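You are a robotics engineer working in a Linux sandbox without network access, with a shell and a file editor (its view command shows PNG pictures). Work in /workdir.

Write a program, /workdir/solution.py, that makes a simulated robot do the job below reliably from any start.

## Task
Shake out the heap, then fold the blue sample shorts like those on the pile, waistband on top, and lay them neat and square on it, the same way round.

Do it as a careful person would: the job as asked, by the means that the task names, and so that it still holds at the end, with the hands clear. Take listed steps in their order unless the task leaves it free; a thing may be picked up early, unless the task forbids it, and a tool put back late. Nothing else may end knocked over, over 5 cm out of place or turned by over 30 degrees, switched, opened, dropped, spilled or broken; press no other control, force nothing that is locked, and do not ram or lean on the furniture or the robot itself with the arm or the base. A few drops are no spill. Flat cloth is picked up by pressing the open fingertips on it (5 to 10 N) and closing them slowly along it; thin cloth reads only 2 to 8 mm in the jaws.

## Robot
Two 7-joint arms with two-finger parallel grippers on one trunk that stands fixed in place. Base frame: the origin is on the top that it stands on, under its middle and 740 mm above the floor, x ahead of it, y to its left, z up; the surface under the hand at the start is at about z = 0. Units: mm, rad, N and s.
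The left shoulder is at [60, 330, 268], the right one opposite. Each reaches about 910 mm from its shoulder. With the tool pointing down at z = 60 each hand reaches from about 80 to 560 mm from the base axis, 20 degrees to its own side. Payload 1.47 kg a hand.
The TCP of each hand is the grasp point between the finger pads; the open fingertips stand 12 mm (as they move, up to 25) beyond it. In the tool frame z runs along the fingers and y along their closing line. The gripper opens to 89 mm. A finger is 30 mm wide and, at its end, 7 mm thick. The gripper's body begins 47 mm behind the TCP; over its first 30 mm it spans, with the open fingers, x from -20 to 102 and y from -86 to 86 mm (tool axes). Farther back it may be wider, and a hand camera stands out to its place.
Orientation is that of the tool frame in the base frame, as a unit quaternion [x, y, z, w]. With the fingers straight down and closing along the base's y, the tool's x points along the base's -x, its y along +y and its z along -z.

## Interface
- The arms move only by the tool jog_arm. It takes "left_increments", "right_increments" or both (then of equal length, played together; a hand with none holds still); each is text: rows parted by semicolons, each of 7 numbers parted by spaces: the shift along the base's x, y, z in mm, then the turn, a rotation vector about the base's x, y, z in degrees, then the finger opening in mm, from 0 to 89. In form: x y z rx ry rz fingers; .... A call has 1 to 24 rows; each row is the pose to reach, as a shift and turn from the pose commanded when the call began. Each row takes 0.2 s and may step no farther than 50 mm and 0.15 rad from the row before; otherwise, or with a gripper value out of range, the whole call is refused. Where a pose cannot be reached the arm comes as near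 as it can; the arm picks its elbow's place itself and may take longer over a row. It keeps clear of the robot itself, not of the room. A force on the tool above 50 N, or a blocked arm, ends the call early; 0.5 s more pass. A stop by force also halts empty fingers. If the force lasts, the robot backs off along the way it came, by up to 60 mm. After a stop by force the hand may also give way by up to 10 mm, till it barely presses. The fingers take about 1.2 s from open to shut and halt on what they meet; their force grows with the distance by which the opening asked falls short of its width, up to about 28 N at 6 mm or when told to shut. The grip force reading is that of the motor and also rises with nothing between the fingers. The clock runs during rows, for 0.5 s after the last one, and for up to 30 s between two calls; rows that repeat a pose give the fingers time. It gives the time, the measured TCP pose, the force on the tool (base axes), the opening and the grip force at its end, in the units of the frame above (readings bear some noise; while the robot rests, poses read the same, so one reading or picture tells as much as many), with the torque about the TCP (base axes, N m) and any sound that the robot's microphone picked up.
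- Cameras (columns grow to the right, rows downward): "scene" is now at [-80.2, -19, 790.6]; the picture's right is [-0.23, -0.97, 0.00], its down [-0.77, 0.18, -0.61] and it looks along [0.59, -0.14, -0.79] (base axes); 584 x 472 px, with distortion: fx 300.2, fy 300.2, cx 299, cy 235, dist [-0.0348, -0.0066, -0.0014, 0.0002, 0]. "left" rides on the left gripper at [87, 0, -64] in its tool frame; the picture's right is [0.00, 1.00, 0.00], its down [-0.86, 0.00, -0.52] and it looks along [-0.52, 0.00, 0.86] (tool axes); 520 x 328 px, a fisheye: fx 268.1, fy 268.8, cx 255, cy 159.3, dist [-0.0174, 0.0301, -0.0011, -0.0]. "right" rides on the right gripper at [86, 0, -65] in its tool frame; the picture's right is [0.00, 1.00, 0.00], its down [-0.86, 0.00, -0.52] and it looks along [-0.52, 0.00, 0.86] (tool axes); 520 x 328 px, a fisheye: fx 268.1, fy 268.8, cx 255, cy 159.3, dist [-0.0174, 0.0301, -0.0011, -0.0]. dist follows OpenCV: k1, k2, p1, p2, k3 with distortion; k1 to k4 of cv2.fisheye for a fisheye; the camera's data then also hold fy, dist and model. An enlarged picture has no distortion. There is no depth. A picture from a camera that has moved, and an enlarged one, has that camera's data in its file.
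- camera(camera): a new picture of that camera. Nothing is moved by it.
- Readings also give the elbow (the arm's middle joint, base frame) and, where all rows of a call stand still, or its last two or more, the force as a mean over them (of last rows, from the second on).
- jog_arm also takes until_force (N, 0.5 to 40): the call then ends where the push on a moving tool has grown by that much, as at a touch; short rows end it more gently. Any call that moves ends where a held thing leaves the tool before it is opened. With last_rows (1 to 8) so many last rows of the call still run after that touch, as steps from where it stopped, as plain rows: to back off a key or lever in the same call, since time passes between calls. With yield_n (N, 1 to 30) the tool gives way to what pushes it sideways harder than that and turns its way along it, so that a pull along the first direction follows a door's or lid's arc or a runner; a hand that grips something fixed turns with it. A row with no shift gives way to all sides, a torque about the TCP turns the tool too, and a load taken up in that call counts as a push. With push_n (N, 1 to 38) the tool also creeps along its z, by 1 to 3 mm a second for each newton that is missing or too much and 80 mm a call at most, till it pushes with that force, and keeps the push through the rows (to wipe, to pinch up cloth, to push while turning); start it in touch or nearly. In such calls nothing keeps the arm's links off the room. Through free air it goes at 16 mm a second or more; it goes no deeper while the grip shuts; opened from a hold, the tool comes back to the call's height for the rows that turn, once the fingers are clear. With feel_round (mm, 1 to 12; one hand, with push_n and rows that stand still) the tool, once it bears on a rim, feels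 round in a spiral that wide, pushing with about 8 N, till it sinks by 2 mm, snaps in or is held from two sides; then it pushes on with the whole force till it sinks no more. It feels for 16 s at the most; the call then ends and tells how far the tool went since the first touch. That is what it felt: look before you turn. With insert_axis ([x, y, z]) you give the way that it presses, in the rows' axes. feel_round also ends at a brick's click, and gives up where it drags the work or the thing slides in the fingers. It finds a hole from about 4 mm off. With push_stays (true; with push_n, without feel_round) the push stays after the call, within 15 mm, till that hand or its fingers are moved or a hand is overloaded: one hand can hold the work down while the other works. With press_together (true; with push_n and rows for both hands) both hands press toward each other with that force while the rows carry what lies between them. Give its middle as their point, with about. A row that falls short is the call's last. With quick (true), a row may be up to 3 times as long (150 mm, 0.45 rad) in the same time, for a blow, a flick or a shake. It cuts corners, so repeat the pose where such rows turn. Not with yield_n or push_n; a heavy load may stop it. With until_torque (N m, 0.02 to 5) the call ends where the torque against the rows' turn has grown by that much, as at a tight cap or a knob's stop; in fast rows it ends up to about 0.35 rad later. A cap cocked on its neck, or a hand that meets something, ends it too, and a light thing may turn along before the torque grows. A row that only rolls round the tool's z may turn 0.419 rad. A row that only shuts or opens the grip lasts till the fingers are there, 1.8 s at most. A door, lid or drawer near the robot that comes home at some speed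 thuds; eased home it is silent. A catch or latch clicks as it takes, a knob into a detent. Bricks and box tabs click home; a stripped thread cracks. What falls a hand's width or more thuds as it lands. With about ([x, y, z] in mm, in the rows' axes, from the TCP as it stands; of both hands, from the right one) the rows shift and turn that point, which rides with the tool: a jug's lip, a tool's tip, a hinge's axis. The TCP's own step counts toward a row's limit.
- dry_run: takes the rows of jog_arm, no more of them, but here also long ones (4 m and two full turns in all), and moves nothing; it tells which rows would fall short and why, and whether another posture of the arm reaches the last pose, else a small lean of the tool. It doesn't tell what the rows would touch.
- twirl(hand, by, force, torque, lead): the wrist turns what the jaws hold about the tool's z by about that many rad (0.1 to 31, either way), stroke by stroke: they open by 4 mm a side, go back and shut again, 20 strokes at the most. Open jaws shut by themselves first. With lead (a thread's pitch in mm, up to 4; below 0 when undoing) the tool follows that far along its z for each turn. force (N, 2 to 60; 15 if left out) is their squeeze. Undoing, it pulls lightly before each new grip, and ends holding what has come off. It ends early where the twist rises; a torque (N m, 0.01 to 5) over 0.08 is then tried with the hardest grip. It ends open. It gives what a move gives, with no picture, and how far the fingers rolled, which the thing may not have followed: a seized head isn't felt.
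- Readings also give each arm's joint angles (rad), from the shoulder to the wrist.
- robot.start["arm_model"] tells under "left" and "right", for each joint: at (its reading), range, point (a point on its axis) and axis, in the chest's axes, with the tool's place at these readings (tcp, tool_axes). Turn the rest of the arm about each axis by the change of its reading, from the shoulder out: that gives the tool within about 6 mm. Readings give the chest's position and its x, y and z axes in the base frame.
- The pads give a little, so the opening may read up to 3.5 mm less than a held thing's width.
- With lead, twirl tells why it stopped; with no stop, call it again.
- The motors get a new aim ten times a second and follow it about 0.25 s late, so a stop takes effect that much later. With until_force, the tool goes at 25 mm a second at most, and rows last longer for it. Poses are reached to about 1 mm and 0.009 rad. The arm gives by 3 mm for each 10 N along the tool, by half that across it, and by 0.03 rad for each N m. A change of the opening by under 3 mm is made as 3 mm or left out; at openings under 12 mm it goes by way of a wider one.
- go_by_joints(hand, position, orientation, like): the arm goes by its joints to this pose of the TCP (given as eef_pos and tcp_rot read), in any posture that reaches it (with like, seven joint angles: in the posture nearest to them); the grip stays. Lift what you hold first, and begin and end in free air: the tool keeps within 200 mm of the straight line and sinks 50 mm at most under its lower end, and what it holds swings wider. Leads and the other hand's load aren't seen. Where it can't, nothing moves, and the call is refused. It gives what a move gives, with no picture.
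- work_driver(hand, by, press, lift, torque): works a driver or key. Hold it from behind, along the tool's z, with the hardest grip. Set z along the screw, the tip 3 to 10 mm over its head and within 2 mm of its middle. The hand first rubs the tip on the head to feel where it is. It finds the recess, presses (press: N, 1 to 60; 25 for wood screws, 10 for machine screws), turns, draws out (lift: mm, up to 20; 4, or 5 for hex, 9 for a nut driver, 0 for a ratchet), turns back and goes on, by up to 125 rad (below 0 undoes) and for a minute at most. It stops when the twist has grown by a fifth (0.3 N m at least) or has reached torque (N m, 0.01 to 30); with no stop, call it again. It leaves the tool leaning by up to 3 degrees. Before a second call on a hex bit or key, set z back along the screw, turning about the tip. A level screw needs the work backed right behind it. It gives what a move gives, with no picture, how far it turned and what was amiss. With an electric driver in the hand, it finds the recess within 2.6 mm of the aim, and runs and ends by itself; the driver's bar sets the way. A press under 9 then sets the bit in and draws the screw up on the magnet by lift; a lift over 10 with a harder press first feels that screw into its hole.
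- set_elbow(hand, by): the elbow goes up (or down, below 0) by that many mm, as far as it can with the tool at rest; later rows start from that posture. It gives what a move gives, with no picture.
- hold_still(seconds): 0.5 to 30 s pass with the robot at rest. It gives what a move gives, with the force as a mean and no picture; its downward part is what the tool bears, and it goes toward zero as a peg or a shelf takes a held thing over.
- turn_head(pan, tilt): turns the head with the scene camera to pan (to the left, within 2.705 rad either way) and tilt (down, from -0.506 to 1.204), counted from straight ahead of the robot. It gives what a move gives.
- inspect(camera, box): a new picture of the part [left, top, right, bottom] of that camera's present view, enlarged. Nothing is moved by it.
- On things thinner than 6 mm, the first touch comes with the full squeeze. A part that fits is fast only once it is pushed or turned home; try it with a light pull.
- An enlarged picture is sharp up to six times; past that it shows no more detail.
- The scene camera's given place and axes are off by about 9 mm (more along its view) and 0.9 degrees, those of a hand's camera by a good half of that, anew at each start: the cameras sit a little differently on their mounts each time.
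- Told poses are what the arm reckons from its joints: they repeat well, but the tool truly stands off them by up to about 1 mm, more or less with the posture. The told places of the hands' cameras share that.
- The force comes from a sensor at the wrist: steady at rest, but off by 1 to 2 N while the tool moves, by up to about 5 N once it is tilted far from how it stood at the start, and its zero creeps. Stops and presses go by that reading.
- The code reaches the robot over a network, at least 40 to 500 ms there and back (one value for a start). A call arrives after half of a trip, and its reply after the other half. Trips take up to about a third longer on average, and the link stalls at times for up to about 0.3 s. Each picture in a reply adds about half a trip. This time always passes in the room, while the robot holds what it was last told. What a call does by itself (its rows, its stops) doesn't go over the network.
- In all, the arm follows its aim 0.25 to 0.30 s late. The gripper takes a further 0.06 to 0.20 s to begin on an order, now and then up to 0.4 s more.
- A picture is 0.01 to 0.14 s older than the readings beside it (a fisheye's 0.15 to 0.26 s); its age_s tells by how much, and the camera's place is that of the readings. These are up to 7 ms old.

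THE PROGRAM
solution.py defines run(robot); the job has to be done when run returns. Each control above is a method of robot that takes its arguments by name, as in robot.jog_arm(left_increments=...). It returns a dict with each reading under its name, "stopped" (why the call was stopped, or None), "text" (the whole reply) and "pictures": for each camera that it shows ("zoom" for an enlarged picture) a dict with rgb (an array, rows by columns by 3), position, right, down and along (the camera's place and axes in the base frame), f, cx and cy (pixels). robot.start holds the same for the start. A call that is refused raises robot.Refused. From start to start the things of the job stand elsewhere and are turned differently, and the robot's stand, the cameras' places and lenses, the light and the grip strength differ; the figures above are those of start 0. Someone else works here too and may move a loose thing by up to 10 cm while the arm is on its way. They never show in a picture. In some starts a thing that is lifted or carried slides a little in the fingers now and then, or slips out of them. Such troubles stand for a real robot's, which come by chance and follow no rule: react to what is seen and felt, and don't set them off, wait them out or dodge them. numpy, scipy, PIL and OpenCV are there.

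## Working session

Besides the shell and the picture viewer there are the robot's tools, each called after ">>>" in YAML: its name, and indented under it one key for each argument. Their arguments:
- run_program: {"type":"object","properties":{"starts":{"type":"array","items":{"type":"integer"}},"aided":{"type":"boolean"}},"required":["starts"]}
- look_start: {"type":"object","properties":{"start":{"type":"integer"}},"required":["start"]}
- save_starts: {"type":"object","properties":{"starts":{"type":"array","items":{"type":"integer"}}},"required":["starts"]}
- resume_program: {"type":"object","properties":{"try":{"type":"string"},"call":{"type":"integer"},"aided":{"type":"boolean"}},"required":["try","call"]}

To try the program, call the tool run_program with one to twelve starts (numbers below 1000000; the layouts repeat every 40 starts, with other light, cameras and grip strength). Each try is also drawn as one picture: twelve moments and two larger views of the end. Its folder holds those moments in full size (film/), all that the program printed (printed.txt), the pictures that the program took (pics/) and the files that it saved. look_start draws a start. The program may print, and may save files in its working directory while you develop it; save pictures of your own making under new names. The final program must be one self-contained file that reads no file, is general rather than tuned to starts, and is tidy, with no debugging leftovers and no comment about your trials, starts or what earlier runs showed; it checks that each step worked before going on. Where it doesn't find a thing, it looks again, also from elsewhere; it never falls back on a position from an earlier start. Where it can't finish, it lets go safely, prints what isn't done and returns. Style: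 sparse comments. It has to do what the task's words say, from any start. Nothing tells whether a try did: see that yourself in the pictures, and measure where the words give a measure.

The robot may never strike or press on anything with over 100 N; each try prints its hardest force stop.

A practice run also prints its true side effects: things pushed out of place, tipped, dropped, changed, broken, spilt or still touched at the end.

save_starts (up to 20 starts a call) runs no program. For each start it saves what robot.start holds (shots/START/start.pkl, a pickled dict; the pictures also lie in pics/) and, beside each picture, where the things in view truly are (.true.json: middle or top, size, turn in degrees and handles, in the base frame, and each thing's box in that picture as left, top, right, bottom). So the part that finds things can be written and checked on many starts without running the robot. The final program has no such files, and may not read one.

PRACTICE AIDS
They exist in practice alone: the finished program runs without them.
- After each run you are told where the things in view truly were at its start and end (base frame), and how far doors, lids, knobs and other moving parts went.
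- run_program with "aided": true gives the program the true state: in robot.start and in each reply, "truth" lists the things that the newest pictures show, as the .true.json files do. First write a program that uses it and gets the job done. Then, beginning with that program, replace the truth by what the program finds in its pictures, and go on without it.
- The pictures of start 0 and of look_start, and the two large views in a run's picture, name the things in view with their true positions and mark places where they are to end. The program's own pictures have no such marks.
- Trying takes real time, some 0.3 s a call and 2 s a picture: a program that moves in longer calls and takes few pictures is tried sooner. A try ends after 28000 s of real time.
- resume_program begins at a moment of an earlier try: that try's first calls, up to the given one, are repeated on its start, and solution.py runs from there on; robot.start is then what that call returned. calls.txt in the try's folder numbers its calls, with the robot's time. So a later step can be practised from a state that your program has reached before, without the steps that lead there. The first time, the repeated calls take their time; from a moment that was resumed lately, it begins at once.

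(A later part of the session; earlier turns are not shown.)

```bash
cd /workdir; cat src/c_motion.py src/d_room.py
```

```text
# ---------------------------------------------------------------- moving

UPPER_ARM, FOREARM, TOOL, WRIST_OFFSET = 297.7, 351.2, 247., 76.
WRIST_RANGE = (215., 615.)
WALL_CLEARANCE = 142.
EXTRA_LEANS = np.arange(-60, 61, 1.5)
PARKED = {'left': np.array([450., 420., 380.]), 'right': np.array([640., -440., 380.])}
OPEN = 89
MAX_TWIST = 160


def tool_rotation(face, lean):
    """Fingers down with the hand camera toward face, then tipped by the level vector lean (degrees)."""
    upright = Rot.from_matrix(np.column_stack([way(face), way(face - 90), -UP]))
    return Rot.from_rotvec(np.cross(lean, UP), degrees=True) * upright


def easy_face(hand, p, ridge):
    """Of the two faces that pinch up a ridge with this heading, the one that twists the wrist less."""
    return bearing(hand, p) + wrap(ridge - bearing(hand, p), 180)


def line_faces(holds):
    """Faces for the first of these two-handed holds, along the hands' line, that suit all of them."""
    lines = np.array([heading(hold['left'] - hold['right']) for hold in holds])

    def twist(hand, flip):
        angles = np.unwrap(lines + flip - [bearing(hand, hold[hand]) for hold in holds], period=360)
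        return np.abs(angles - angles[0] + wrap(angles[0])).max()

    flips = [(0, 0), (180, 180), (0, 180)] + [(180, 0)] * (gap(*holds[0].values()) > 260)
    best = min(flips, key=lambda pair: max(map(twist, HANDS, pair)))
    log('twists', [round(twist(h, f)) for h, f in zip(HANDS, best)])  # DEV
    return {hand: lines[0] + flip for hand, flip in zip(HANDS, best)}


def level(x, span, z):
    return {hand: (x, side * span / 2, z) for hand, side in SIDES}


def arm_shape(hand, p, leans):
    """The wrist as seen from the shoulder and the place of the raised elbow, for each lean."""
    tilt = np.radians(np.linalg.norm(leans, axis=-1, keepdims=True))
    pointing = np.sin(tilt) * unit(leans) - np.cos(tilt) * UP
    flange = p - TOOL * pointing - SHOULDER[hand]
    wrist = flange - WRIST_OFFSET * unit(np.cross(pointing, np.cross(UP, flange)))
    length = np.linalg.norm(wrist, axis=-1, keepdims=True)
    bend = np.clip((UPPER_ARM ** 2 + length ** 2 - FOREARM ** 2) / (2 * UPPER_ARM * length), -1, 1)
    rise = np.arcsin(wrist[..., 2:] / length) + np.arccos(bend)
    elbow = np.cos(rise) * unit(wrist * [1, 1, 0]) + np.sin(rise) * UP
    return wrist, SHOULDER[hand] + UPPER_ARM * elbow


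class Arms:
    """Both hands, moved through waypoints (position, face, lean, opening); None keeps a value."""

    def __init__(self, robot):
        self.robot, self.last, self.table = robot, robot.start, None
        self.opening = {hand: OPEN for hand in HANDS}

    def position(self, hand):
        return np.array(self.last[hand + '_eef_pos'], float)

    def rotation(self, hand):
        return Rot.from_quat(self.last[hand + '_tcp_rot'])

    def force(self, hand):
        return np.array(self.last[hand + '_contact_force'], float)

    def width(self, hand):
        return self.last[hand + '_width']

    def stance(self, hand):
        x, _, z = self.rotation(hand).as_matrix().T
        lean = unit(at(z, 0)) * np.degrees(np.arccos(np.clip(-z[2], -1, 1)))
        return heading(Rot.from_rotvec(np.cross(UP, lean), degrees=True).apply(x)), lean

    def leans(self, hand, p, lean=0., along=None):
        """Leans round the wished one, and by how many mm each overstretches the arm or nears the wall."""
        p = np.asarray(p, float)[..., None, :]
        out = unit((p - SHOULDER[hand]) * [1, 1, 0])
        leans = lean + EXTRA_LEANS[:, None] * (out if along is None else way(along))
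        wrist, elbow = arm_shape(hand, p, leans)
        length = np.linalg.norm(wrist, axis=-1)
        excess = (np.abs(length - np.clip(length, *WRIST_RANGE)) + np.maximum(0, 130 - (wrist * out).sum(-1))
                  + np.maximum(0, WALL_CLEARANCE - self.clearance(elbow)) / 2)
        return leans, excess + np.maximum(0, np.linalg.norm(leans, axis=-1) - 55) * 10

    def clearance(self, elbow):
        return self.table.wall - self.table.local(elbow)[..., 1] if self.table else np.inf

    def fit_lean(self, hand, p, lean=0., along=None):
        leans, excess = self.leans(hand, p, lean, along)
        return leans[np.argmin(excess + 0.2 * np.abs(EXTRA_LEANS))]

    def strain(self, hand, p):
        """The lean in degrees that places need, with a surcharge next to the robot's own parts."""
        parts = ((SHOULDER[hand], 190 - p[..., 2] / 15), (SHOULDER[OTHER[hand]], 280), (np.zeros(3), 190))
        near = sum(np.maximum(0, room - np.linalg.norm((p - part)[..., :2], axis=-1)) for part, room in parts)
        near += np.maximum(0, 160 - p[..., 0])
        return near + np.min(6 * self.leans(hand, p)[1] + np.abs(EXTRA_LEANS), axis=-1)

    def jog(self, paths, **options):
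        """Plays rows (position, rotation, opening); False if the arms did not get through them."""
        for first in range(0, len(next(iter(paths.values()))), 24):
            rows = {}
            for hand, path in paths.items():
                origin, back = self.position(hand), self.rotation(hand).inv()
                part = path[first:first + 24]
                rows[hand + '_increments'] = ';'.join(
                    ' '.join(f'{v:.2f}' for v in (*(p - origin), *(q * back).as_rotvec(degrees=True), w))
                    for p, q, w in part)
                self.opening[hand] = part[-1][2]
            self.last = self.robot.jog_arm(**rows, **options)
            log_jog(self, {h: path[first:first + 24][-1] for h, path in paths.items()})  # DEV
            if self.last['stopped'] or 'out of reach' in self.last['text']:
                return False
        return True

    def move(self, routes, step=45, hold=0, **options):
        """Moves the hands together, each through its list of waypoints, by step mm a row."""
        quick = step > 48
        now = {h: (self.position(h), *self.stance(h), self.opening[h]) for h in routes}
        paths = {h: [(now[h][0], self.rotation(h), now[h][3])] for h in routes}
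        least = {h: min(WALL_CLEARANCE - 24, self.clearance(arm_shape(h, now[h][0], now[h][2])[1]) - 5) for h in routes}
        for leg in zip(*routes.values()):
            goal = {}
            for h, waypoint in zip(routes, leg):
                p, face, lean, w = (old if new is None else new for old, new in zip(now[h], waypoint))
                out = bearing(h, now[h][0])
                now[h] = (now[h][0], out + wrap(now[h][1] - out), *now[h][2:])
                out += wrap(bearing(h, p) - out)
                goal[h] = (np.array(p, float), out + wrap(face - out), self.fit_lean(h, p, lean), w)
            count = 1 + int(max(max(np.linalg.norm(goal[h][0] - now[h][0]) / step, abs(goal[h][1] - now[h][1]) / 44)
                                for h in routes) - 0.01)
            for t in np.arange(1, count + 1) / count:
                steps = {}
                for h in routes:
                    p, face, lean = (a + (b - a) * t for a, b in zip(now[h][:3], goal[h][:3]))
                    lean = self.fit_lean(h, p, lean)
                    if self.clearance(arm_shape(h, p, lean)[1]) < least[h]:
                        raise Retry('an elbow would come too near the wall')
                    turned = tool_rotation(face, lean)
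                    steps[h] = p - paths[h][-1][0], (turned * paths[h][-1][1].inv()).as_rotvec()
                parts = 1 + int(max(np.linalg.norm(turn) for _, turn in steps.values()) / (0.4 if quick else 0.135))
                for h, (shift, turn) in steps.items():
                    p, q, _ = paths[h][-1]
                    paths[h] += [(p + shift * u, Rot.from_rotvec(turn * u) * q, goal[h][3])
                                 for u in np.arange(1, parts + 1) / parts]
            now = goal
        if quick:
            options['quick'] = True
        return self.jog({h: path[1:] + path[-1:] * hold for h, path in paths.items()}, **options)

    def set_opening(self, hands, opening):
        self.jog({h: [(self.position(h), self.rotation(h), opening)] for h in hands})

    def unwind(self, hand, p):
        """Goes by the joints to an upright pose with the elbow on top and the wrist mid-range."""
        out = bearing(hand, p)
        swing = np.radians(out) * (1 if hand == 'right' else -1)
        self.last = self.robot.go_by_joints(
            hand=hand, position=[float(v) for v in p], like=[swing, 0, 0, 1.7, 0, 1.2, 0],
            orientation=[float(v) for v in tool_rotation(out, np.zeros(3)).as_quat()])

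    def park(self, hands=HANDS):
        self.move({h: [(at(self.position(h), max(190, self.position(h)[2])), None, None, None),
                       (PARKED[h], bearing(h, PARKED[h]), 0, OPEN)] for h in hands}, step=120, hold=1)
        for hand in hands:
            if abs(self.last[hand + '_joint angles'][2]) > 0.7 and self.position(hand)[2] > 150:
                self.unwind(hand, PARKED[hand])

    def span(self):
        return gap(self.position('left'), self.position('right'))

    def across(self, place, stations, leans=None, **options):
        """Carries with both hands through stations {hand: (x, y, z)}, the grips turning with their line."""
        line = heading(self.position('left') - self.position('right'))
        routes = {hand: [] for hand in HANDS}
        for station, lean in zip(stations, leans or [0] * len(stations)):
            points = {hand: place.point(*station[hand]) for hand in HANDS}
            turn = wrap(heading(points['left'] - points['right']) - line)
            for hand, p in points.items():
                before, after = bearing(hand, self.position(hand)), bearing(hand, p)
                twist = wrap(self.stance(hand)[0] - before) + turn - wrap(after - before)
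                routes[hand].append((p, after + np.clip(twist, -MAX_TWIST, MAX_TWIST), lean, 0))
        return self.carry(routes, **options)

    def come_down(self, spots):
        """Brings each hand's fingertips just over its spot (position, face, opening)."""
        routes = {}
        for hand, (p, face, opening) in spots.items():
            lean = self.fit_lean(hand, p + 30 * UP, along=face)
            routes[hand] = [(p + z * UP, face, lean, opening) for z in (150, 70, 30 if opening else 38)]
        if not (self.move({hand: route[:2] for hand, route in routes.items()}, step=100, hold=1)
                and self.move({hand: route[2:] for hand, route in routes.items()}, step=20)):
            raise Missed('a hand did not get to the cloth')

    def press(self, openings):
        self.jog({h: [(self.position(h), self.rotation(h), w) for w in rows] for h, rows in openings.items()}, push_n=7)

    def pinch(self, spots):
        """Presses the open fingertips on the cloth and closes them slowly along it."""
        self.come_down(spots)
        widest = max(self.opening[hand] for hand in spots)
        widths = np.array([widest] * 3 + list(np.arange(widest, 15, -7)) + [0] * 3)
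        self.press({hand: np.minimum(widths, self.opening[hand]) for hand in spots})
        loose = [hand for hand in spots if self.last[hand + '_grip_force'] < 15 and self.holds(hand)]
        if loose:
            self.press({hand: [self.width(hand) + 7, 0, 0] for hand in loose})
        if not all(map(self.holds, spots)):
            raise Missed('a pinch came up empty')

    def slide(self, hand, p, face, shift):
        """Presses the shut fingers on the cloth and draws it over the table."""
        self.come_down({hand: (p, face, 0)})
        steps = [0] * 4 + list(np.linspace(0, 1, 2 + int(np.linalg.norm(shift) / 12))) + [1]
        self.jog({hand: [(self.position(hand) + t * shift, self.rotation(hand), 0) for t in steps]}, push_n=5)
        self.park([hand])

    def holds(self, hand):
        return self.opening[hand] == 0 and self.width(hand) > 0.6

    def check_hold(self, hands):
        if not all(map(self.holds, hands)):
            raise Retry('the cloth slipped out of the fingers')

    def carry(self, routes, **options):
        done = self.move(routes, **options)
        self.check_hold(routes)
        if not done and 'until_force' not in options:
            raise Retry('the hands did not get where they should')

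    def lift(self, z, step=45):
        self.carry({hand: [(at(self.position(hand), z), None, None, 0)] for hand in HANDS}, step=step)

    def middle(self):
        """The frame under the two hands, with its y toward the left one."""
        left, right = map(self.position, HANDS)
        return Frame((left + right) / 2, heading(left - right) - 90)

    def shake(self, swing=45):
        across = swing * self.middle().x
        swings = [(-1, -80), (1, 0), (-1, -80), (1, 0), (0, -80)] + [(0, 0)] * 8
        self.jog({h: [(self.position(h) + x * across + z * UP, self.rotation(h), 0) for x, z in swings]
                  for h in HANDS}, quick=True)
        self.check_hold(HANDS)

    def widen(self, extra, **options):
        shift = extra / 2 * self.middle().y
        self.carry({h: [(self.position(h) + side * shift, None, None, 0)] for h, side in SIDES}, step=10, **options)

    def stretch(self, span):
        """Draws the hands apart to the span, or till the cloth is taut."""
        self.widen(span - self.span(), until_force=5)
        if self.last['stopped']:
            self.widen(-7)

    def let_go(self, hands):
        self.set_opening(hands, 50)
        self.park(hands)


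# ---------------------------------------------------------------- choosing places

PILE_TOP = 38.
LOW = 33            # height of the hands when they put cloth down
BOARD = np.array([(-140, -130), (140, -130), (140, 130), (-140, 130)], float)


def crowding(left, right):
    """A cost for how near the two forearms come, seen from above, with the hands at these places."""
    arms = [p[..., None, :] + np.array([0, 70, 140, 210])[:, None] * unit(SHOULDER[hand][:2] - p)[..., None, :]
            for hand, p in zip(HANDS, (left, right))]
    least = np.linalg.norm(arms[0][..., None, :] - arms[1][..., None, :, :], axis=-1).min((-1, -2))
    return np.maximum(0, 175 - least) ** 2 / 30 + np.maximum(0, 130 - least) ** 2


def scatter(corners):
    """Points spread evenly over a polygon."""
    return MAP_XY[::18, ::18][polygon_mask(corners)[::18, ::18]]


class Room:
    """Where on the table there is space, and how hard each hand has to lean to get there."""
    STEP = 40

    def __init__(self, arms, bare, pile):
        self.arms, self.efforts = arms, {}
        xy = arms.table.local(MAP_XY)
        top = (xy > 0).all(-1) & (xy[..., 1] < arms.table.wall)
        self.top = depth_map(top)
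        self.bare = depth_map(top & bare & ~polygon_mask(pile.world(BOARD)))
        self.pile = depth_map(polygon_mask(pile.world(FOLDED)))
        self.even = np.maximum(self.bare, self.pile - 10)
        self.ground = PILE_TOP * np.clip(1 + self.pile / 45, 0, 1)

    def effort(self, hand, z, points):
        z = 50 * round(z / 50)
        if (hand, z) not in self.efforts:
            stride = int(self.STEP / CELL)
            grid = MAP_XY[::stride, ::stride]
            self.efforts[hand, z] = self.arms.strain(hand, np.dstack([grid, np.full(grid.shape[:2], z)]))
        return lookup(self.efforts[hand, z], points, self.STEP)

    def on_ground(self, xy, z=0.):
        return at(xy, lookup(self.ground, at(xy, 0)) + z)

    def edge_cost(self, points, margin):
        return np.maximum(0, margin - lookup(self.even, points)) ** 2 / 15 + 15 * (lookup(self.pile, points) > 0)

    def pinch_cost(self, hand, points, margin=30):
        return self.edge_cost(points, margin) + self.effort(hand, 0, points) ** 2 / 15

    def pair_cost(self, left, right, margin=30):
        return self.pinch_cost('left', left, margin) + self.pinch_cost('right', right, margin) + crowding(left, right)

    def cost(self, origins, yaw, cloth=(), pair=(), grips=(), holds=(), under=()):
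        def spots(xy):
            return origins + Frame((0, 0), yaw).world(xy[:2])[:2]

        total = np.zeros(origins.shape[:-1])
        if len(cloth):
            points = np.array([spots(xy) for xy in cloth])
            overhang = np.clip(0.5 - lookup(self.top, points) / 50, 0, 1).mean(0)
            total += (60 * overhang) ** 2 + (400 * np.maximum(0, overhang - 0.08)) ** 2
            total += 60 * (lookup(self.bare, points) < 0).mean(0)
        for xy in under:
            total += np.maximum(0, 200 - lookup(self.bare, spots(xy))) / 5
        if len(pair):
            a, b = map(spots, pair)
            wish = np.minimum(self.pair_cost(a, b, 55), self.pair_cost(b, a, 55))
            total += np.minimum(wish, 12 * np.sqrt(wish))
        if len(grips):
            total += self.pair_cost(*map(spots, grips), 45)
        for station in holds:
            if len(station) == 2:
                total += crowding(*(spots(station[hand]) for hand in HANDS))
            for hand, (*xy, z) in station.items():
                effort = self.effort(hand, z, spots(xy))
                if z <= LOW:
                    total += np.maximum(0, 20 - lookup(self.top, spots(xy))) ** 2 / 5
                total += effort ** 2 / 100 + np.maximum(0, effort - 40) ** 2 / 3
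        return total

    def arrange(self, options):
        """Picks among (tag, yaw, surcharge, needs) the cheapest, and its frame.

        needs lists, in that frame: points of lying cloth; two points to be pinched next, by either hand (pair)
        or by left and right (grips); stations {hand: (x, y, z)} on the way; and points where cloth might drop."""
        origins = np.stack(np.mgrid[130:800:15, -500:130:15], -1).astype(float)
        best = (np.inf,)
        for tag, yaw, surcharge, needs in options:
            total = self.cost(origins, yaw, **needs) + surcharge
            if total.min() < best[0]:
                best = total.min(), tag, Frame(origins.reshape(-1, 2)[np.argmin(total)], yaw)
        log('arrange', round(best[0]), str(best[1])[:3], best[2].origin, best[2].yaw)  # DEV
        return best[1:]
```

```bash
cd /workdir; cat src/e_job.py; ls runs | tail -50; cat tmp/sum.sh; tmp/sum.sh 029
```

```text
# ---------------------------------------------------------------- the job

INSET = 16          # how far inside an edge the fingers close
FOLD = 222          # from the waistband to the crosswise fold
MAX_STEPS = 40
PACKET = np.array([259., 230.])
WAY_DOWN = ((100, 265, 40), (55, 170, 35), (-66, 78, 25), (-101, 72, 22))   # y on the pile, height, lean


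class Job:
    """Each step looks at the lying shorts, does one thing and returns the next step with the frame it left them in."""

    def __init__(self, robot):
        self.robot, self.arms = robot, Arms(robot)
        self.pile = self.last_hold = self.planned_hold = None
        self.missed, self.waist_holds, self.shut_holds, self.hung_by_hems = [], 0, 0, False

    def get_ready(self):
        arms = self.arms
        arms.unwind('left', (450, 300, 300))
        start, rotation = arms.position('right'), arms.rotation('right')
        clear = np.array([600., -400., 330.])
        arms.jog({'right': [(start + (clear - start) * t, rotation, OPEN) for t in (1 / 3, 2 / 3, 1, 1)]}, quick=True)
        arms.unwind('right', clear)
        self.eye = Eye(self.robot)
        for spots in (((560, 20, 190), (560, -330, 190)), ((430, 250, 170), (430, -150, 220)), PARKED.values()):
            arms.move({h: [(p, bearing(h, p), 0, OPEN)] for h, p in zip(HANDS, spots)}, step=120, hold=2)
            for hand in HANDS:
                self.eye.sight_fingers(arms.position(hand), arms.rotation(hand), arms.width(hand))
        self.eye.calibrate()
        log('fix', np.degrees(self.eye.fix[:3]) * 10, self.eye.fix[3:], len(self.eye.sightings))  # DEV

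    def search(self, look, thing):
        """What a look finds; failing that, it looks again with the head turned."""
        found = look()
        for gaze in (*GAZES[1:], GAZES[0]):
            if found:
                break
            self.eye.turn(*gaze)
            found = look()
        if not found:
            raise Stuck(f'{thing} could not be found')
        return found

    def survey(self):
        """Finds the table and the pile, or sees that the pile still lies where it did."""
        cam = self.eye.whole()
        blue, green, red = colours(cam, self.eye.tint)
        bare = largest(from_above(cam, green | blue, 0))
        table = self.arms.table = self.arms.table or Table(bare)
        pile = from_above(cam, red, 34) & (table.local(MAP_XY) > 0).all(-1)
        pile = cv2.morphologyEx(pile.astype(np.uint8), cv2.MORPH_OPEN, disc(4)) > 0
        if self.pile:
            moved = (pile & (self.room.pile < -18)) | (from_above(cam, green, 34) & (self.room.pile > 18))
            if moved.sum() * CELL ** 2 < 1200:
                return self.pile
            frames = [Frame(self.pile.point(x, y), self.pile.yaw + turn)
                      for x, y in np.mgrid[-120:121:15, -120:121:15].reshape(2, -1).T for turn in range(-32, 33, 8)]
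        elif pile.any():
            frames = frames_over(largest(pile), FOLDED, range(0, 360, 4))
        else:
            return None
        frame, misfit = fit_outline(pile, FOLDED, frames, hidden=from_above(cam, blue, 34))
        log('table', table.origin, table.yaw, table.wall, 'pile', frame.origin, frame.yaw, misfit)  # DEV
        if misfit > 8:
            return self.pile
        self.pile, self.room = frame, Room(self.arms, bare, frame)
        self.cam0 = cam; save_job(self)  # DEV
        return frame

    def lying(self):
        near = (self.room.top > -40) & (MAP_XY[..., 0] > 30) & (np.abs(MAP_XY[..., 1] + 60) < 500)
        return self.search(lambda: self.eye.shape(np.dstack([MAP_XY, self.room.ground + 7]), near), 'the shorts')

    def hanging(self):
        """The hanging cloth, mapped with x for the depth under the hands and y along their line."""
        place, depth, y = self.arms.middle(), MAP_XY[..., :1], MAP_XY[..., 1:]
        surface = place.origin + y * place.y + (self.arms.position('left')[2] - depth) * UP
        shape = self.eye.shape(surface, ((depth > 0) & (depth < 560) & (np.abs(y) < 340))[..., 0])
        if not shape:
            raise Retry('the shorts do not hang in view')
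        return shape

    def choose_hold(self, shape):
        """The most promising pair of places on the outline, and where to pinch them."""
        far = np.maximum(0, -(shape.inward * unit(shape.edge - self.eye.told['position'][:2])).sum(1))
        bulk = np.clip((0.55 - shape.share) / 0.25, 0, 1)
        misses = sum(np.linalg.norm(shape.edge - p, axis=1) < 60 for p in self.missed)
        spots = shape.edge + (INSET + 6 * far + bulk * (8 + 22 * far) + 12 * misses)[:, None] * shape.inward
        deeper = 12 * np.argmin([self.room.edge_cost(spots + 12 * k * shape.inward, 30) + 8 * k for k in range(5)], 0)
        spots += deeper[:, None] * shape.inward
        pairs, cost = shape.pairs(self.least_waist(), self.last_hold, self.planned_hold)
        cost += self.room.pair_cost(*spots[pairs.T]) + (25 * misses + 0.7 * deeper)[pairs].sum(1)
        pair = pairs[np.argmin(cost)]
        log('take', 'share %.2f' % shape.share, 'cost', round(cost.min()), 'len', round(gap(*shape.edge[pair])), deeper[pair])  # DEV
        return pair, spots[pair]

    def take_up(self, shape):
        pair, spots = self.choose_hold(shape)
        snap_shape(shape, 'lie', spots)  # DEV
        try:
            self.arms.pinch({h: (self.room.on_ground(p), easy_face(h, p, heading(shape.inward[i])), 44)
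                             for h, i, p in zip(HANDS, pair, spots)})
        except Missed:
            self.missed += [shape.edge[i] for h, i in zip(HANDS, pair) if not self.arms.holds(h)]
            raise
        self.missed = []
        self.waist_holds = self.waist_holds + 1 if set(pair) == set(shape.waistband() or ()) else 0
        self.shut_holds = self.shut_holds + (0.5 + 0.5 * (shape.share > 0.45)) if shape.share < 0.6 else 0

    def least_waist(self):
        """The length of waistband worth taking; it grows while such holds come to nothing."""
        return 160 if self.hung_by_hems else (215, 245, 270, np.inf)[min(self.waist_holds, 3)]

    def shake_out(self):
        """Lifts the cloth over the table, draws it taut and shakes it."""
        arms = self.arms
        span = min(arms.span(), 560)
        needs = dict(under=[(0, 0)], holds=[level(45, span + 100, 520), level(-45, span + 100, 440)])
        _, place = self.room.arrange([(None, yaw, (yaw / 15) ** 2, needs) for yaw in range(-40, 41, 10)])
        arms.lift(160, step=80)
        arms.across(place, [level(0, span, 520)], step=80, hold=1)
        arms.stretch(560)
        arms.shake()

    def hangs_by_waist(self, shape):
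        span = self.arms.span()
        depth, y = shape.waist.T
        banded = len(np.unique(y[(depth < 45) & (np.abs(y) < span / 2)] // 20)) >= 6
        legs = [lookup(shape.mask, [(320, side * y) for y in range(50, 130, 10)]).mean() for side in (1, -1)]
        return 222 < span < 320 and min(legs) > 0.4 and (banded or self.waist_holds or shape.share > 0.9)

    def lay(self, shape):
        """Draws the hanging cloth onto the table so that the next hold comes to lie within reach."""
        arms = self.arms
        span, length = arms.span(), min(shape.cells[:, 0].max(), 460)
        shrink = [length / shape.cells[:, 0].max(), 1]
        pairs, cost = shape.pairs(self.least_waist(), np.array([[0, span / 2], [0, -span / 2]]))
        pair = pairs[np.argmin(cost)]
        pair = shape.edge[pair] * shrink + INSET * shape.inward[pair]
        self.hung_by_hems = span > 480 and shape.share > 0.66
        if self.hung_by_hems:
            pair = np.array([(305, 120), (305, -120)])
        snap_shape(shape, 'hang', pair, arms)  # DEV
        cloth = shape.cells[::len(shape.cells) // 60] * shrink
        options = []
        for sign in (1, -1):
            far, narrow = min(length + 60, 460), min(span, 440)
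            stations = [level(sign * far, span, length + 40), level(sign * (far / 2 + 25), span, length / 2 + 40),
                        level(sign * 50, narrow, LOW + 12), level(0, narrow, LOW)]
            needs = dict(cloth=cloth * [sign, 1], pair=pair * [sign, 1], holds=stations)
            options += [(needs, yaw, (yaw / 15) ** 2, needs) for yaw in range(-60, 61, 10)]
        needs, place = self.room.arrange(options)
        (start, *way_down), pair = needs['holds'], needs['pair']
        arms.across(place, [start], step=70, hold=2)
        arms.across(place, [self.grounded(place, s) for s in way_down], step=45)
        self.last_hold, self.planned_hold = np.array([arms.position(h)[:2] for h in HANDS]), place.world(pair)[:, :2]
        arms.let_go(HANDS)

    def grounded(self, place, station):
        return {h: (x, y, self.room.on_ground(place.point(x, y), z)[2]) for h, (x, y, z) in station.items()}

    def spread(self):
        """Draws the shorts, hanging by the ends of the waistband, out flat; returns their frame."""
        arms = self.arms
        stations = [level(x, arms.span(), z) for x, z in ((480, 440), (300, 240), (85, LOW + 12), (12, LOW))]
        needs = dict(cloth=scatter(WHOLE), pair=[(15, 0), (375, 0)], holds=stations)
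        _, frame = self.room.arrange([(None, yaw, (yaw / 15) ** 2, needs) for yaw in range(-60, 61, 5)])
        arms.across(frame, stations[:1], step=70, hold=6)
        arms.across(frame, [stations[1], *(self.grounded(frame, s) for s in stations[2:])], step=25)
        arms.let_go(HANDS)
        return frame

    def open_out(self, shape, _):
        self.take_up(shape)
        self.last_hold, self.planned_hold, self.hung_by_hems = None, None, False
        self.shake_out()
        if self.shut_holds > 3:
            self.shut_holds = 0
            raise Retry('the layers do not come apart')
        shape = self.hanging()
        if self.hangs_by_waist(shape):
            snap_shape(shape, 'waist', [], self.arms)  # DEV
            return self.halve, self.spread()
        self.lay(shape)
        return self.open_out, None

    def close_legs(self, frame, hems):
        """Slides the inner hem corner of one leg up to that of the other; returns the y of their joint."""
        corners = frame.local(hems)
        mover = np.argmax(np.linalg.norm(corners - [corners[:, 0].max(), 0], axis=1))
        side = (1, -1)[mover]
        x, y = corners[1 - mover]
        joint = y if abs(y) < 35 else 0
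        spot = frame.world(corners[mover] + [-25, side * 25])
        hand = min(HANDS, key=lambda h: self.room.pinch_cost(h, spot[:2]))
        shift = frame.point(max(x, corners[mover, 0]), joint + side * 8) - at(hems[mover], 0)
        self.arms.slide(hand, self.room.on_ground(spot), easy_face(hand, spot, frame.yaw), shift)
        return joint + side * 4

    def middle_line(self, shape, frame):
        """The frame of the open shorts, on the centre seam, and the inner corners of their hems."""
        ends = shape.waistband()
        if ends and 240 < gap(*shape.edge[ends]) < 330:
            left, right = shape.edge[ends]
        else:
            left, right = (shape.corner(frame.point(0, y), 55) for y in (145, -145))
        frame = Frame((left + right) / 2, heading(left - right) - 90)
        frame = shape.stitches.centre_seam(frame) or frame
        return Frame(frame.point(shape.crossing(frame, 0), 0), frame.yaw)

    def halve(self, shape, frame):
        """Lifts the open shorts by their middle line, so that the halves hang together, and lays them down."""
        joint = 0
        for slides in range(4):
            frame = self.middle_line(shape, frame)
            hems = shape.inner_hems(frame, joint)
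            x, y = frame.local(hems).T
            snap_shape(shape, 'open', hems, lines=[frame.world(WHOLE)])  # DEV
            log('hems', x, y)  # DEV
            if shape.share < 0.72 or x.min() < 300 or x.max() < 330 or np.abs(y).max() > 130:
                raise Retry('the shorts do not lie flat')
            if gap(*hems) < 26:
                break
            if slides == 3:
                raise Retry('the legs do not stay together')
            joint = self.close_legs(frame, hems)
            shape = self.lying()
        top = frame.local(shape.waist)
        top = top[(np.abs(top) < [45, 30]).all(1), 0]
        waist = frame.point(INSET + max(0, np.median(top) if len(top) > 9 else 0), 0)
        return self.stack, self.hang_halves(waist, frame.point(x.min() - 26, y.mean()))

    def hang_halves(self, waist, legs):
        arms, hold = self.arms, Frame((20, 10), 8)

        def stations(hands, span):
            return [{h: hold.point(x, y, z) for h, x in zip(hands, (0, span))}
                    for y, z in ((280, 260), (45, LOW + 5), (0, LOW))]

        options = []
        for hands, side in ((HANDS, -1), (HANDS[::-1], 1)):
            pinch = self.room.pair_cost(*(waist[:2], legs[:2])[::-side])
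            needs = dict(cloth=scatter(HALF), grips=[(FOLD, 195), (FOLD, 22)], holds=stations(hands, 335))
            options += [(hands, side * yaw, pinch, needs) for yaw in range(0, 121, 10)]
        hands, frame = self.room.arrange(options)
        spots = {h: self.room.on_ground(p) for h, p in zip(hands, (waist, legs))}
        faces = line_faces([spots] + [{h: frame.point(*s[h]) for h in HANDS} for s in stations(hands, 335)])
        arms.pinch({h: (spots[h], faces[h], opening) for h, opening in zip(hands, (44, 65))})
        arms.lift(200)
        start = stations(hands, arms.span())[0]
        arms.across(frame, [{h: at(p, 380) for h, p in start.items()}])
        arms.stretch(380)
        arms.shake()
        start, *way_down = stations(hands, arms.span())
        arms.across(frame, [start], hold=5)
        arms.across(frame, [self.grounded(frame, s) for s in way_down], step=25)
        arms.let_go(HANDS)
        return frame

    def stack(self, shape, frame):
        """Lifts the halved shorts by the crosswise fold and draws them onto the pile, waistband on top."""
        arms, pile = self.arms, self.pile
        frame, misfit = fit_outline(shape.mask, HALF, frames_over(shape.mask, HALF, frame.yaw + np.arange(-30, 31, 5)))
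        astray = -lookup(depth_map(polygon_mask(frame.world(HALF))), shape.edge).min()
        fold = FOLD + np.median([shape.crossing(frame, y) for y in range(20, 121, 20)])
        x, y = frame.local(shape.cells).T
        inner, outer = np.percentile(y[np.abs(x - fold) < 15], [0.5, 99.5])
        # A slightly slanted fold swings legs that lie too narrow outward.
        slant = np.clip((254 - np.percentile(y, 99.9)) / 3.3, 0, 5)
        spots = {'left': self.room.on_ground(frame.point(fold + slant, outer - 26)),
                 'right': self.room.on_ground(frame.point(fold - slant, inner + 20))}
        log('half misfit %.1f astray %d fold %d width %d %d slant %.1f' % (misfit, astray, fold, inner, outer, slant))  # DEV
        snap_half(self, frame, shape=shape)  # DEV
        if misfit > 10 or astray > 35:
            raise Retry('the halves do not lie on each other')
        span = gap(*spots.values())

        def station(y, z):
            return {'left': (span - 104, y - slant, z), 'right': (-104, y + slant, z)}

        stations = [station(y, z) for y, z, _ in WAY_DOWN]
        leans = [lean * pile.y for *_, lean in WAY_DOWN]
        faces = line_faces([spots] + [{h: pile.point(*s[h]) for h in HANDS} for s in stations])
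        arms.pinch({h: (spots[h], faces[h], 58) for h in HANDS})
        arms.lift(320, step=40)
        pile = self.survey()
        arms.across(pile, [station(-60, 340)], step=40, hold=3)
        arms.across(pile, [station(WAY_DOWN[0][0], 310), stations[0]], leans[:1] * 2, step=30, hold=5)
        arms.across(pile, stations[1:], leans[1:], step=20)
        arms.let_go(HANDS)
        return self.inspect, pile

    def packet(self):
        surface = np.dstack([MAP_XY, np.full(MAP_XY.shape[:2], PILE_TOP + 15)])
        return self.eye.shape(surface, self.room.pile > -90, thickness=18)

    def inspect(self, shape, _):
        shape = self.packet()
        snap_packet(self, shape)  # DEV
        xy = self.pile.local(shape.cells)
        low, high = xy.min(0), xy.max(0)
        off = np.abs([low + PACKET / 2, high - PACKET / 2, high - low - PACKET]).max()
        frame, misfit = fit_outline(shape.mask, FOLDED, [self.pile])
        astray = -lookup(depth_map(polygon_mask(frame.world(FOLDED))), shape.edge).min()
        log('packet off %d misfit %.1f astray %d turn %.1f' % (off, misfit, astray, frame.yaw - self.pile.yaw))  # DEV
        return None, None

    def put_down(self):
        """Gets whatever still hangs from a hand safely onto the table, and clears the hands."""
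        arms = self.arms
        holding = [h for h in HANDS if arms.holds(h)]
        if all(arms.position(h)[2] < 110 and lookup(self.room.top, arms.position(h)) > 0 for h in holding):
            return arms.let_go(HANDS)
        hand = max(holding, key=arms.width)
        arms.let_go([OTHER[hand]])
        stations = [{hand: (x, 0, z)} for x, z in ((420, 520), (240, 260), (50, LOW + 15), (0, LOW))]
        needs = dict(cloth=scatter(HALF) * [1.1, 0.8] - [0, 90], pair=[(20, 0), (400, 0)], holds=stations)
        _, frame = self.room.arrange([(None, yaw, 0, needs) for yaw in range(-180, 180, 15)])
        for station in stations:
            p = self.room.on_ground(frame.point(*station[hand]), station[hand][2])
            arms.move({hand: [(p, bearing(hand, p), 0, 0)]})
        arms.let_go([hand])

    def work(self):
        self.get_ready()
        step, frame, misses = self.open_out, None, 0
        for _ in range(MAX_STEPS):
            self.search(self.survey, 'the pile')
            log('STEP', step.__name__, 'after call', _CALLS[0], 't', self.arms.last['clock'])  # DEV
            if self.arms.last['clock'] > _LIMIT[0] and step == self.open_out: return  # DEV
            try:
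                step, frame = step(self.lying(), frame)
                misses = 0
            except (Retry, self.robot.Refused) as trouble:
                print(f'Trying again: {trouble}.')
                log('RETRY', trouble)  # DEV
                self.put_down()
                misses += 1
                if not isinstance(trouble, Missed) or misses > 2:
                    step = self.open_out
            if step is None:
                return
        raise Stuck('the shorts did not come to lie neatly')


def run(robot):
    robot = Counted(robot)  # DEV
    job = Job(robot)
    try:
        job.work()
    except (Stuck, Retry, robot.Refused) as trouble:
        print(f'Not done: the shorts are not folded on the pile, as {trouble}.')
    else:
        print('The shorts lie folded on the pile.')
013_start3
013_start39
014_start0
014_start1
014_start13
014_start22
014_start25
014_start3
014_start39
014_start5
015_start0
015_start1
015_start13
015_start22
015_start25
015_start3
015_start39
015_start5
016_start22
017_start22
018_start0
019_start0
020_start0
021_start0
022_start0
023_start0
024_start0
025_start0
025_start1
025_start11
025_start13
025_start2
025_start3
025_start4
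025_start8
026_start0
027_start13
028_start0
029_start11
029_start12
029_start14
029_start22
029_start27
029_start29
029_start3
029_start32
029_start35
029_start4
029_start5
029_start8
#!/bin/bash
# one-line story of each try of a batch
cd /workdir
for d in $(ls -d runs/$1_start* | sort -t t -k3 -n); do echo "== $d"; grep -E "^(STEP|RETRY|take|hems|half mis|end box|end true|packet|twists)" $d/log.txt | sed -E 's/STEP open_out after call ([0-9]+) t ([0-9]+)\.[0-9]/o\1/; s/STEP ([a-z]+) after call ([0-9]+) t ([0-9]+)\.[0-9]/\U\1\E@\2 t\3/; s/take share //; s/ cost -?[0-9]+ len / L/; s/ \[0 0\]//; s/ +/ /g; s/\.\]/]/g; s/\. / /g; s/\[ /[/g' | tr '\n' ';' | sed 's/;/; /g'; echo; done
== runs/029_start3
o15; 0.26 L217; o34; 0.49 L302; o55; 0.65 L424 [0 24]; o77; 0.68 L405 [0 12]; o99; 0.57 L443; o122; 0.70 L280; o144; 
== runs/029_start4
o15; 0.29 L227; o35; 0.43 L345; o57; 0.61 L320; o81; 0.87 L380; o108; 0.65 L222; o133; 0.61 L305; o154; 0.82 L464; o181; 
== runs/029_start5
o15; 0.29 L276; o36; 0.58 L301; HALVE@56 t93; hems [381 382] [35 -31]; hems [380 380] [-27 -27]; twists [55, 45]; STACK@84 t145; half misfit 6.7 astray 27 fold 220 width 5 225 slant 3.5; twists [41, 98]; INSPECT@97 t172; end box [-133 -118] [117 120]; end true corners [[-123, -107, 53], [102, -107, 50], [101, 46, 39], [-123, 117, 47]] own [[90, 50, 44], [100, 15, 41], [17, 104, 87], [-4, 113, 34]] neck [-123 117] top 87.0 open 0.32; packet off 12 misfit 4.5 astray 10 turn 2.0; 
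== runs/029_start8
o15; 0.28 L208; RETRY the hands did not get where they should; o38; 0.36 L326; o58; 0.53 L401; o80; 0.44 L372; o101; 0.57 L442; RETRY the layers do not come apart; o123; 0.40 L434; o145; 0.70 L499; o167; 
== runs/029_start11
o15; 0.29 L193; o35; 0.67 L232; o55; 0.85 L400; o77; 0.85 L526; o99; 0.59 L535; o119; 0.44 L461; o141; 0.67 L494; o164; 
== runs/029_start12
o15; 0.29 L207; o34; 0.39 L327; o55; 0.55 L448; o78; 0.38 L375; o99; 0.35 L394; o120; 0.34 L428; RETRY the layers do not come apart; o140; 
== runs/029_start14
o15; 0.29 L214; o34; 0.09 L231; RETRY a hand did not get to the cloth; o40; 0.11 L227; RETRY a hand did not get to the cloth; o46; 0.11 L215 [48 0]; RETRY a hand did not get to the cloth; o52; 0.38 L273; o73; 0.62 L489; o95; 0.42 L414; o116; 0.31 L481 [0 12]; o137; 0.58 L298; HALVE@161 t301; hems [334 334] [52 52]; twists [82, 60]; STACK@180 t344; half misfit 14.9 astray 65 fold 222 width 2 263 slant 0.0; RETRY the halves do not lie on each other; o186; 
== runs/029_start22
o15; 0.29 L234; o34; 0.32 L339; o56; 0.69 L284; HALVE@80 t157; hems [378 372] [73 -33]; hems [373 373] [65 -27]; hems [367 375] [53 -29]; hems [355 376] [-4 -17]; twists [76, 68]; STACK@124 t238; half misfit 5.0 astray 16 fold 222 width 6 220 slant 3.5; twists [145, 54]; INSPECT@138 t269; end box [-133 -116] [124 113]; end true corners [[-124, -99, 49], [89, -114, 56], [127, 18, 46], [-124, 109, 57]] own [[115, 24, 46], [110, 18, 39], [5, 73, 99], [-12, 114, 46]] neck [-115 109] top 99.0 open 0.3; packet off 5 misfit 5.6 astray 7 turn -2.8; 
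== runs/029_start27
o15; 0.28 L298; RETRY a hand did not get to the cloth; o21; 0.27 L191; o40; 0.44 L322; o61; 0.66 L342 [0 12]; RETRY the hands did not get where they should; o79; 0.64 L342; o99; 0.93 L258; o120; 0.77 L246; o139; 0.74 L389 [12 0]; o160; 
== runs/029_start29
o15; 0.29 L259; o35; 0.58 L267 [0 12]; HALVE@57 t90; hems [353 364] [9 -32]; hems [342 361] [55 39]; twists [77, 50]; STACK@84 t134; half misfit 12.5 astray 82 fold 220 width 11 303 slant 0.0; RETRY the halves do not lie on each other; o92; 0.57 L320; o116; 0.53 L276; RETRY the layers do not come apart; o137; 0.44 L282; HALVE@160 t278; hems [379 384] [69 -21]; hems [370 370] [48 48]; twists [67, 50]; STACK@188 t327; half misfit 13.5 astray 78 fold 222 width -3 264 slant 0.0; RETRY the halves do not lie on each other; o196; 
== runs/029_start32
o15; 0.29 L233; o33; 0.32 L252; o53; 0.47 L315; o74; 0.61 L490; o97; 0.65 L270; HALVE@122 t240; hems [263 307] [33 12]; RETRY the shorts do not lie flat; o127; 0.74 L386; o149; 
== runs/029_start35
o15; 0.29 L231; o33; 0.35 L257 [12 0]; o52; 0.34 L325; o73; 0.47 L384; o95; 0.47 L476; RETRY the layers do not come apart; o116; 0.42 L256; o136; 0.54 L260; o158; 
```

```bash
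cd /workdir; cat tmp/seq.py; python3 tmp/seq.py 250 029_start27 029_start11; python3 -c "
import cv2; print(cv2.imread('tmp/a.jpg').shape)"; nproc
```

```text
import cv2,glob,sys,numpy as np
H=int(sys.argv[1]); rows=[]
for r in sys.argv[2:]:
    fs=[f for f in sorted(glob.glob(f'/workdir/runs/{r}/v*.jpg')) if f[-7:-4] in('lie','ang','ist')]
    top,bot=[],[]
    for f in fs:
        im=cv2.imread(f); im=im[40:740,50:750] if 'lie' in f else im[40:740,50:750]
        im=cv2.resize(im,(H,H),interpolation=cv2.INTER_AREA)
        if 'lie' in f:
            if len(top)>len(bot): bot.append(im*0)
            top.append(im)
        else: bot.append(im)
    for k in (top,bot): rows.append(np.hstack((k+[np.zeros((H,H,3),np.uint8)]*8)[:7]))
cv2.imwrite('/workdir/tmp/a.jpg',np.vstack(rows),[1,90])
(1000, 1750, 3)
2
```

View /workdir/tmp/a.jpg

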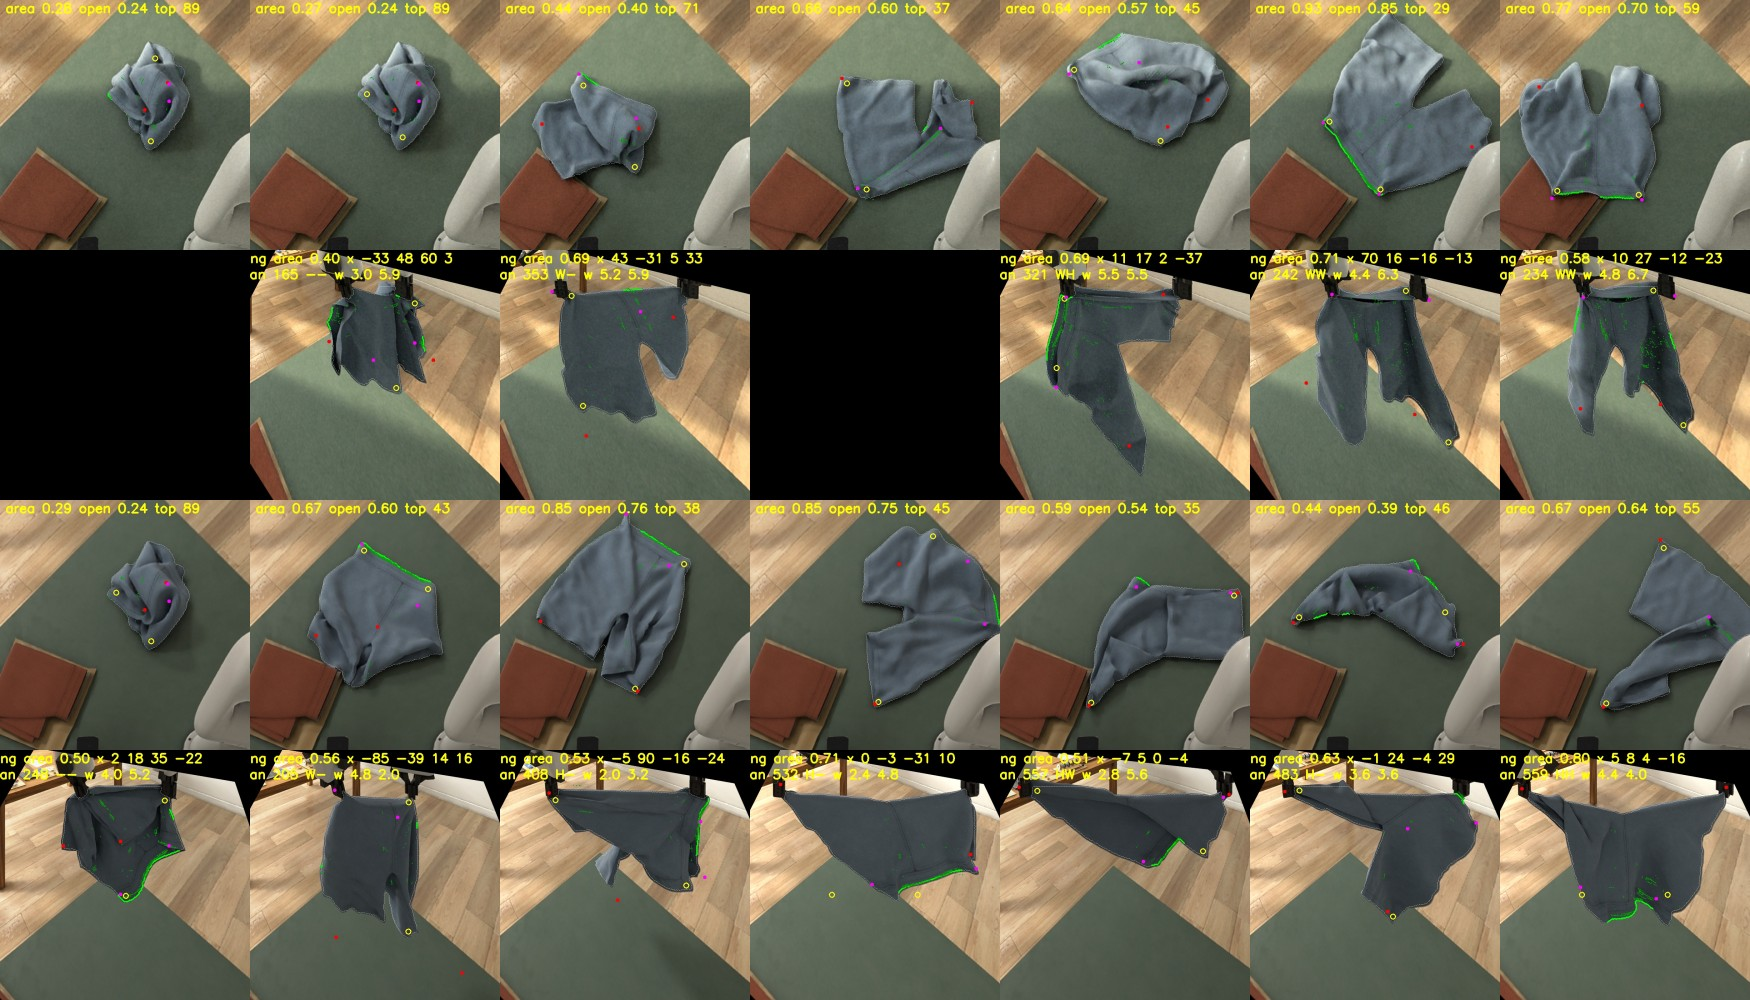

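```bash
cd /workdir; cat > tmp/ww.py <<'E'
import cv2,glob,sys,numpy as np
H=int(sys.argv[1]); cols=[]
for pat in sys.argv[2:]:
  for r in sorted(glob.glob('/workdir/runs/'+pat)):
    fs=sorted(glob.glob(r+'/v*.jpg'))
    for i,f in enumerate(fs):
        if f.endswith('waist.jpg') and i+1<len(fs):
            ims=[cv2.resize(cv2.imread(g)[40:740,50:750],(H,H),interpolation=cv2.INTER_AREA) for g in fs[i-1:i+2]]
            cv2.putText(ims[0],r.split('/')[-1],(5,H-8),0,0.55,(255,255,255),2)
            cols.append(np.vstack(ims))
n=7
cols+= [cols[0]*0]*(-len(cols)%n)
cv2.imwrite('/workdir/tmp/a.jpg',np.vstack([np.hstack(cols[i:i+n]) for i in range(0,len(cols),n)]),[1,90]); print(len(cols))
E
python3 tmp/ww.py 250 '025_*' '029_*'
```

```text
14
```

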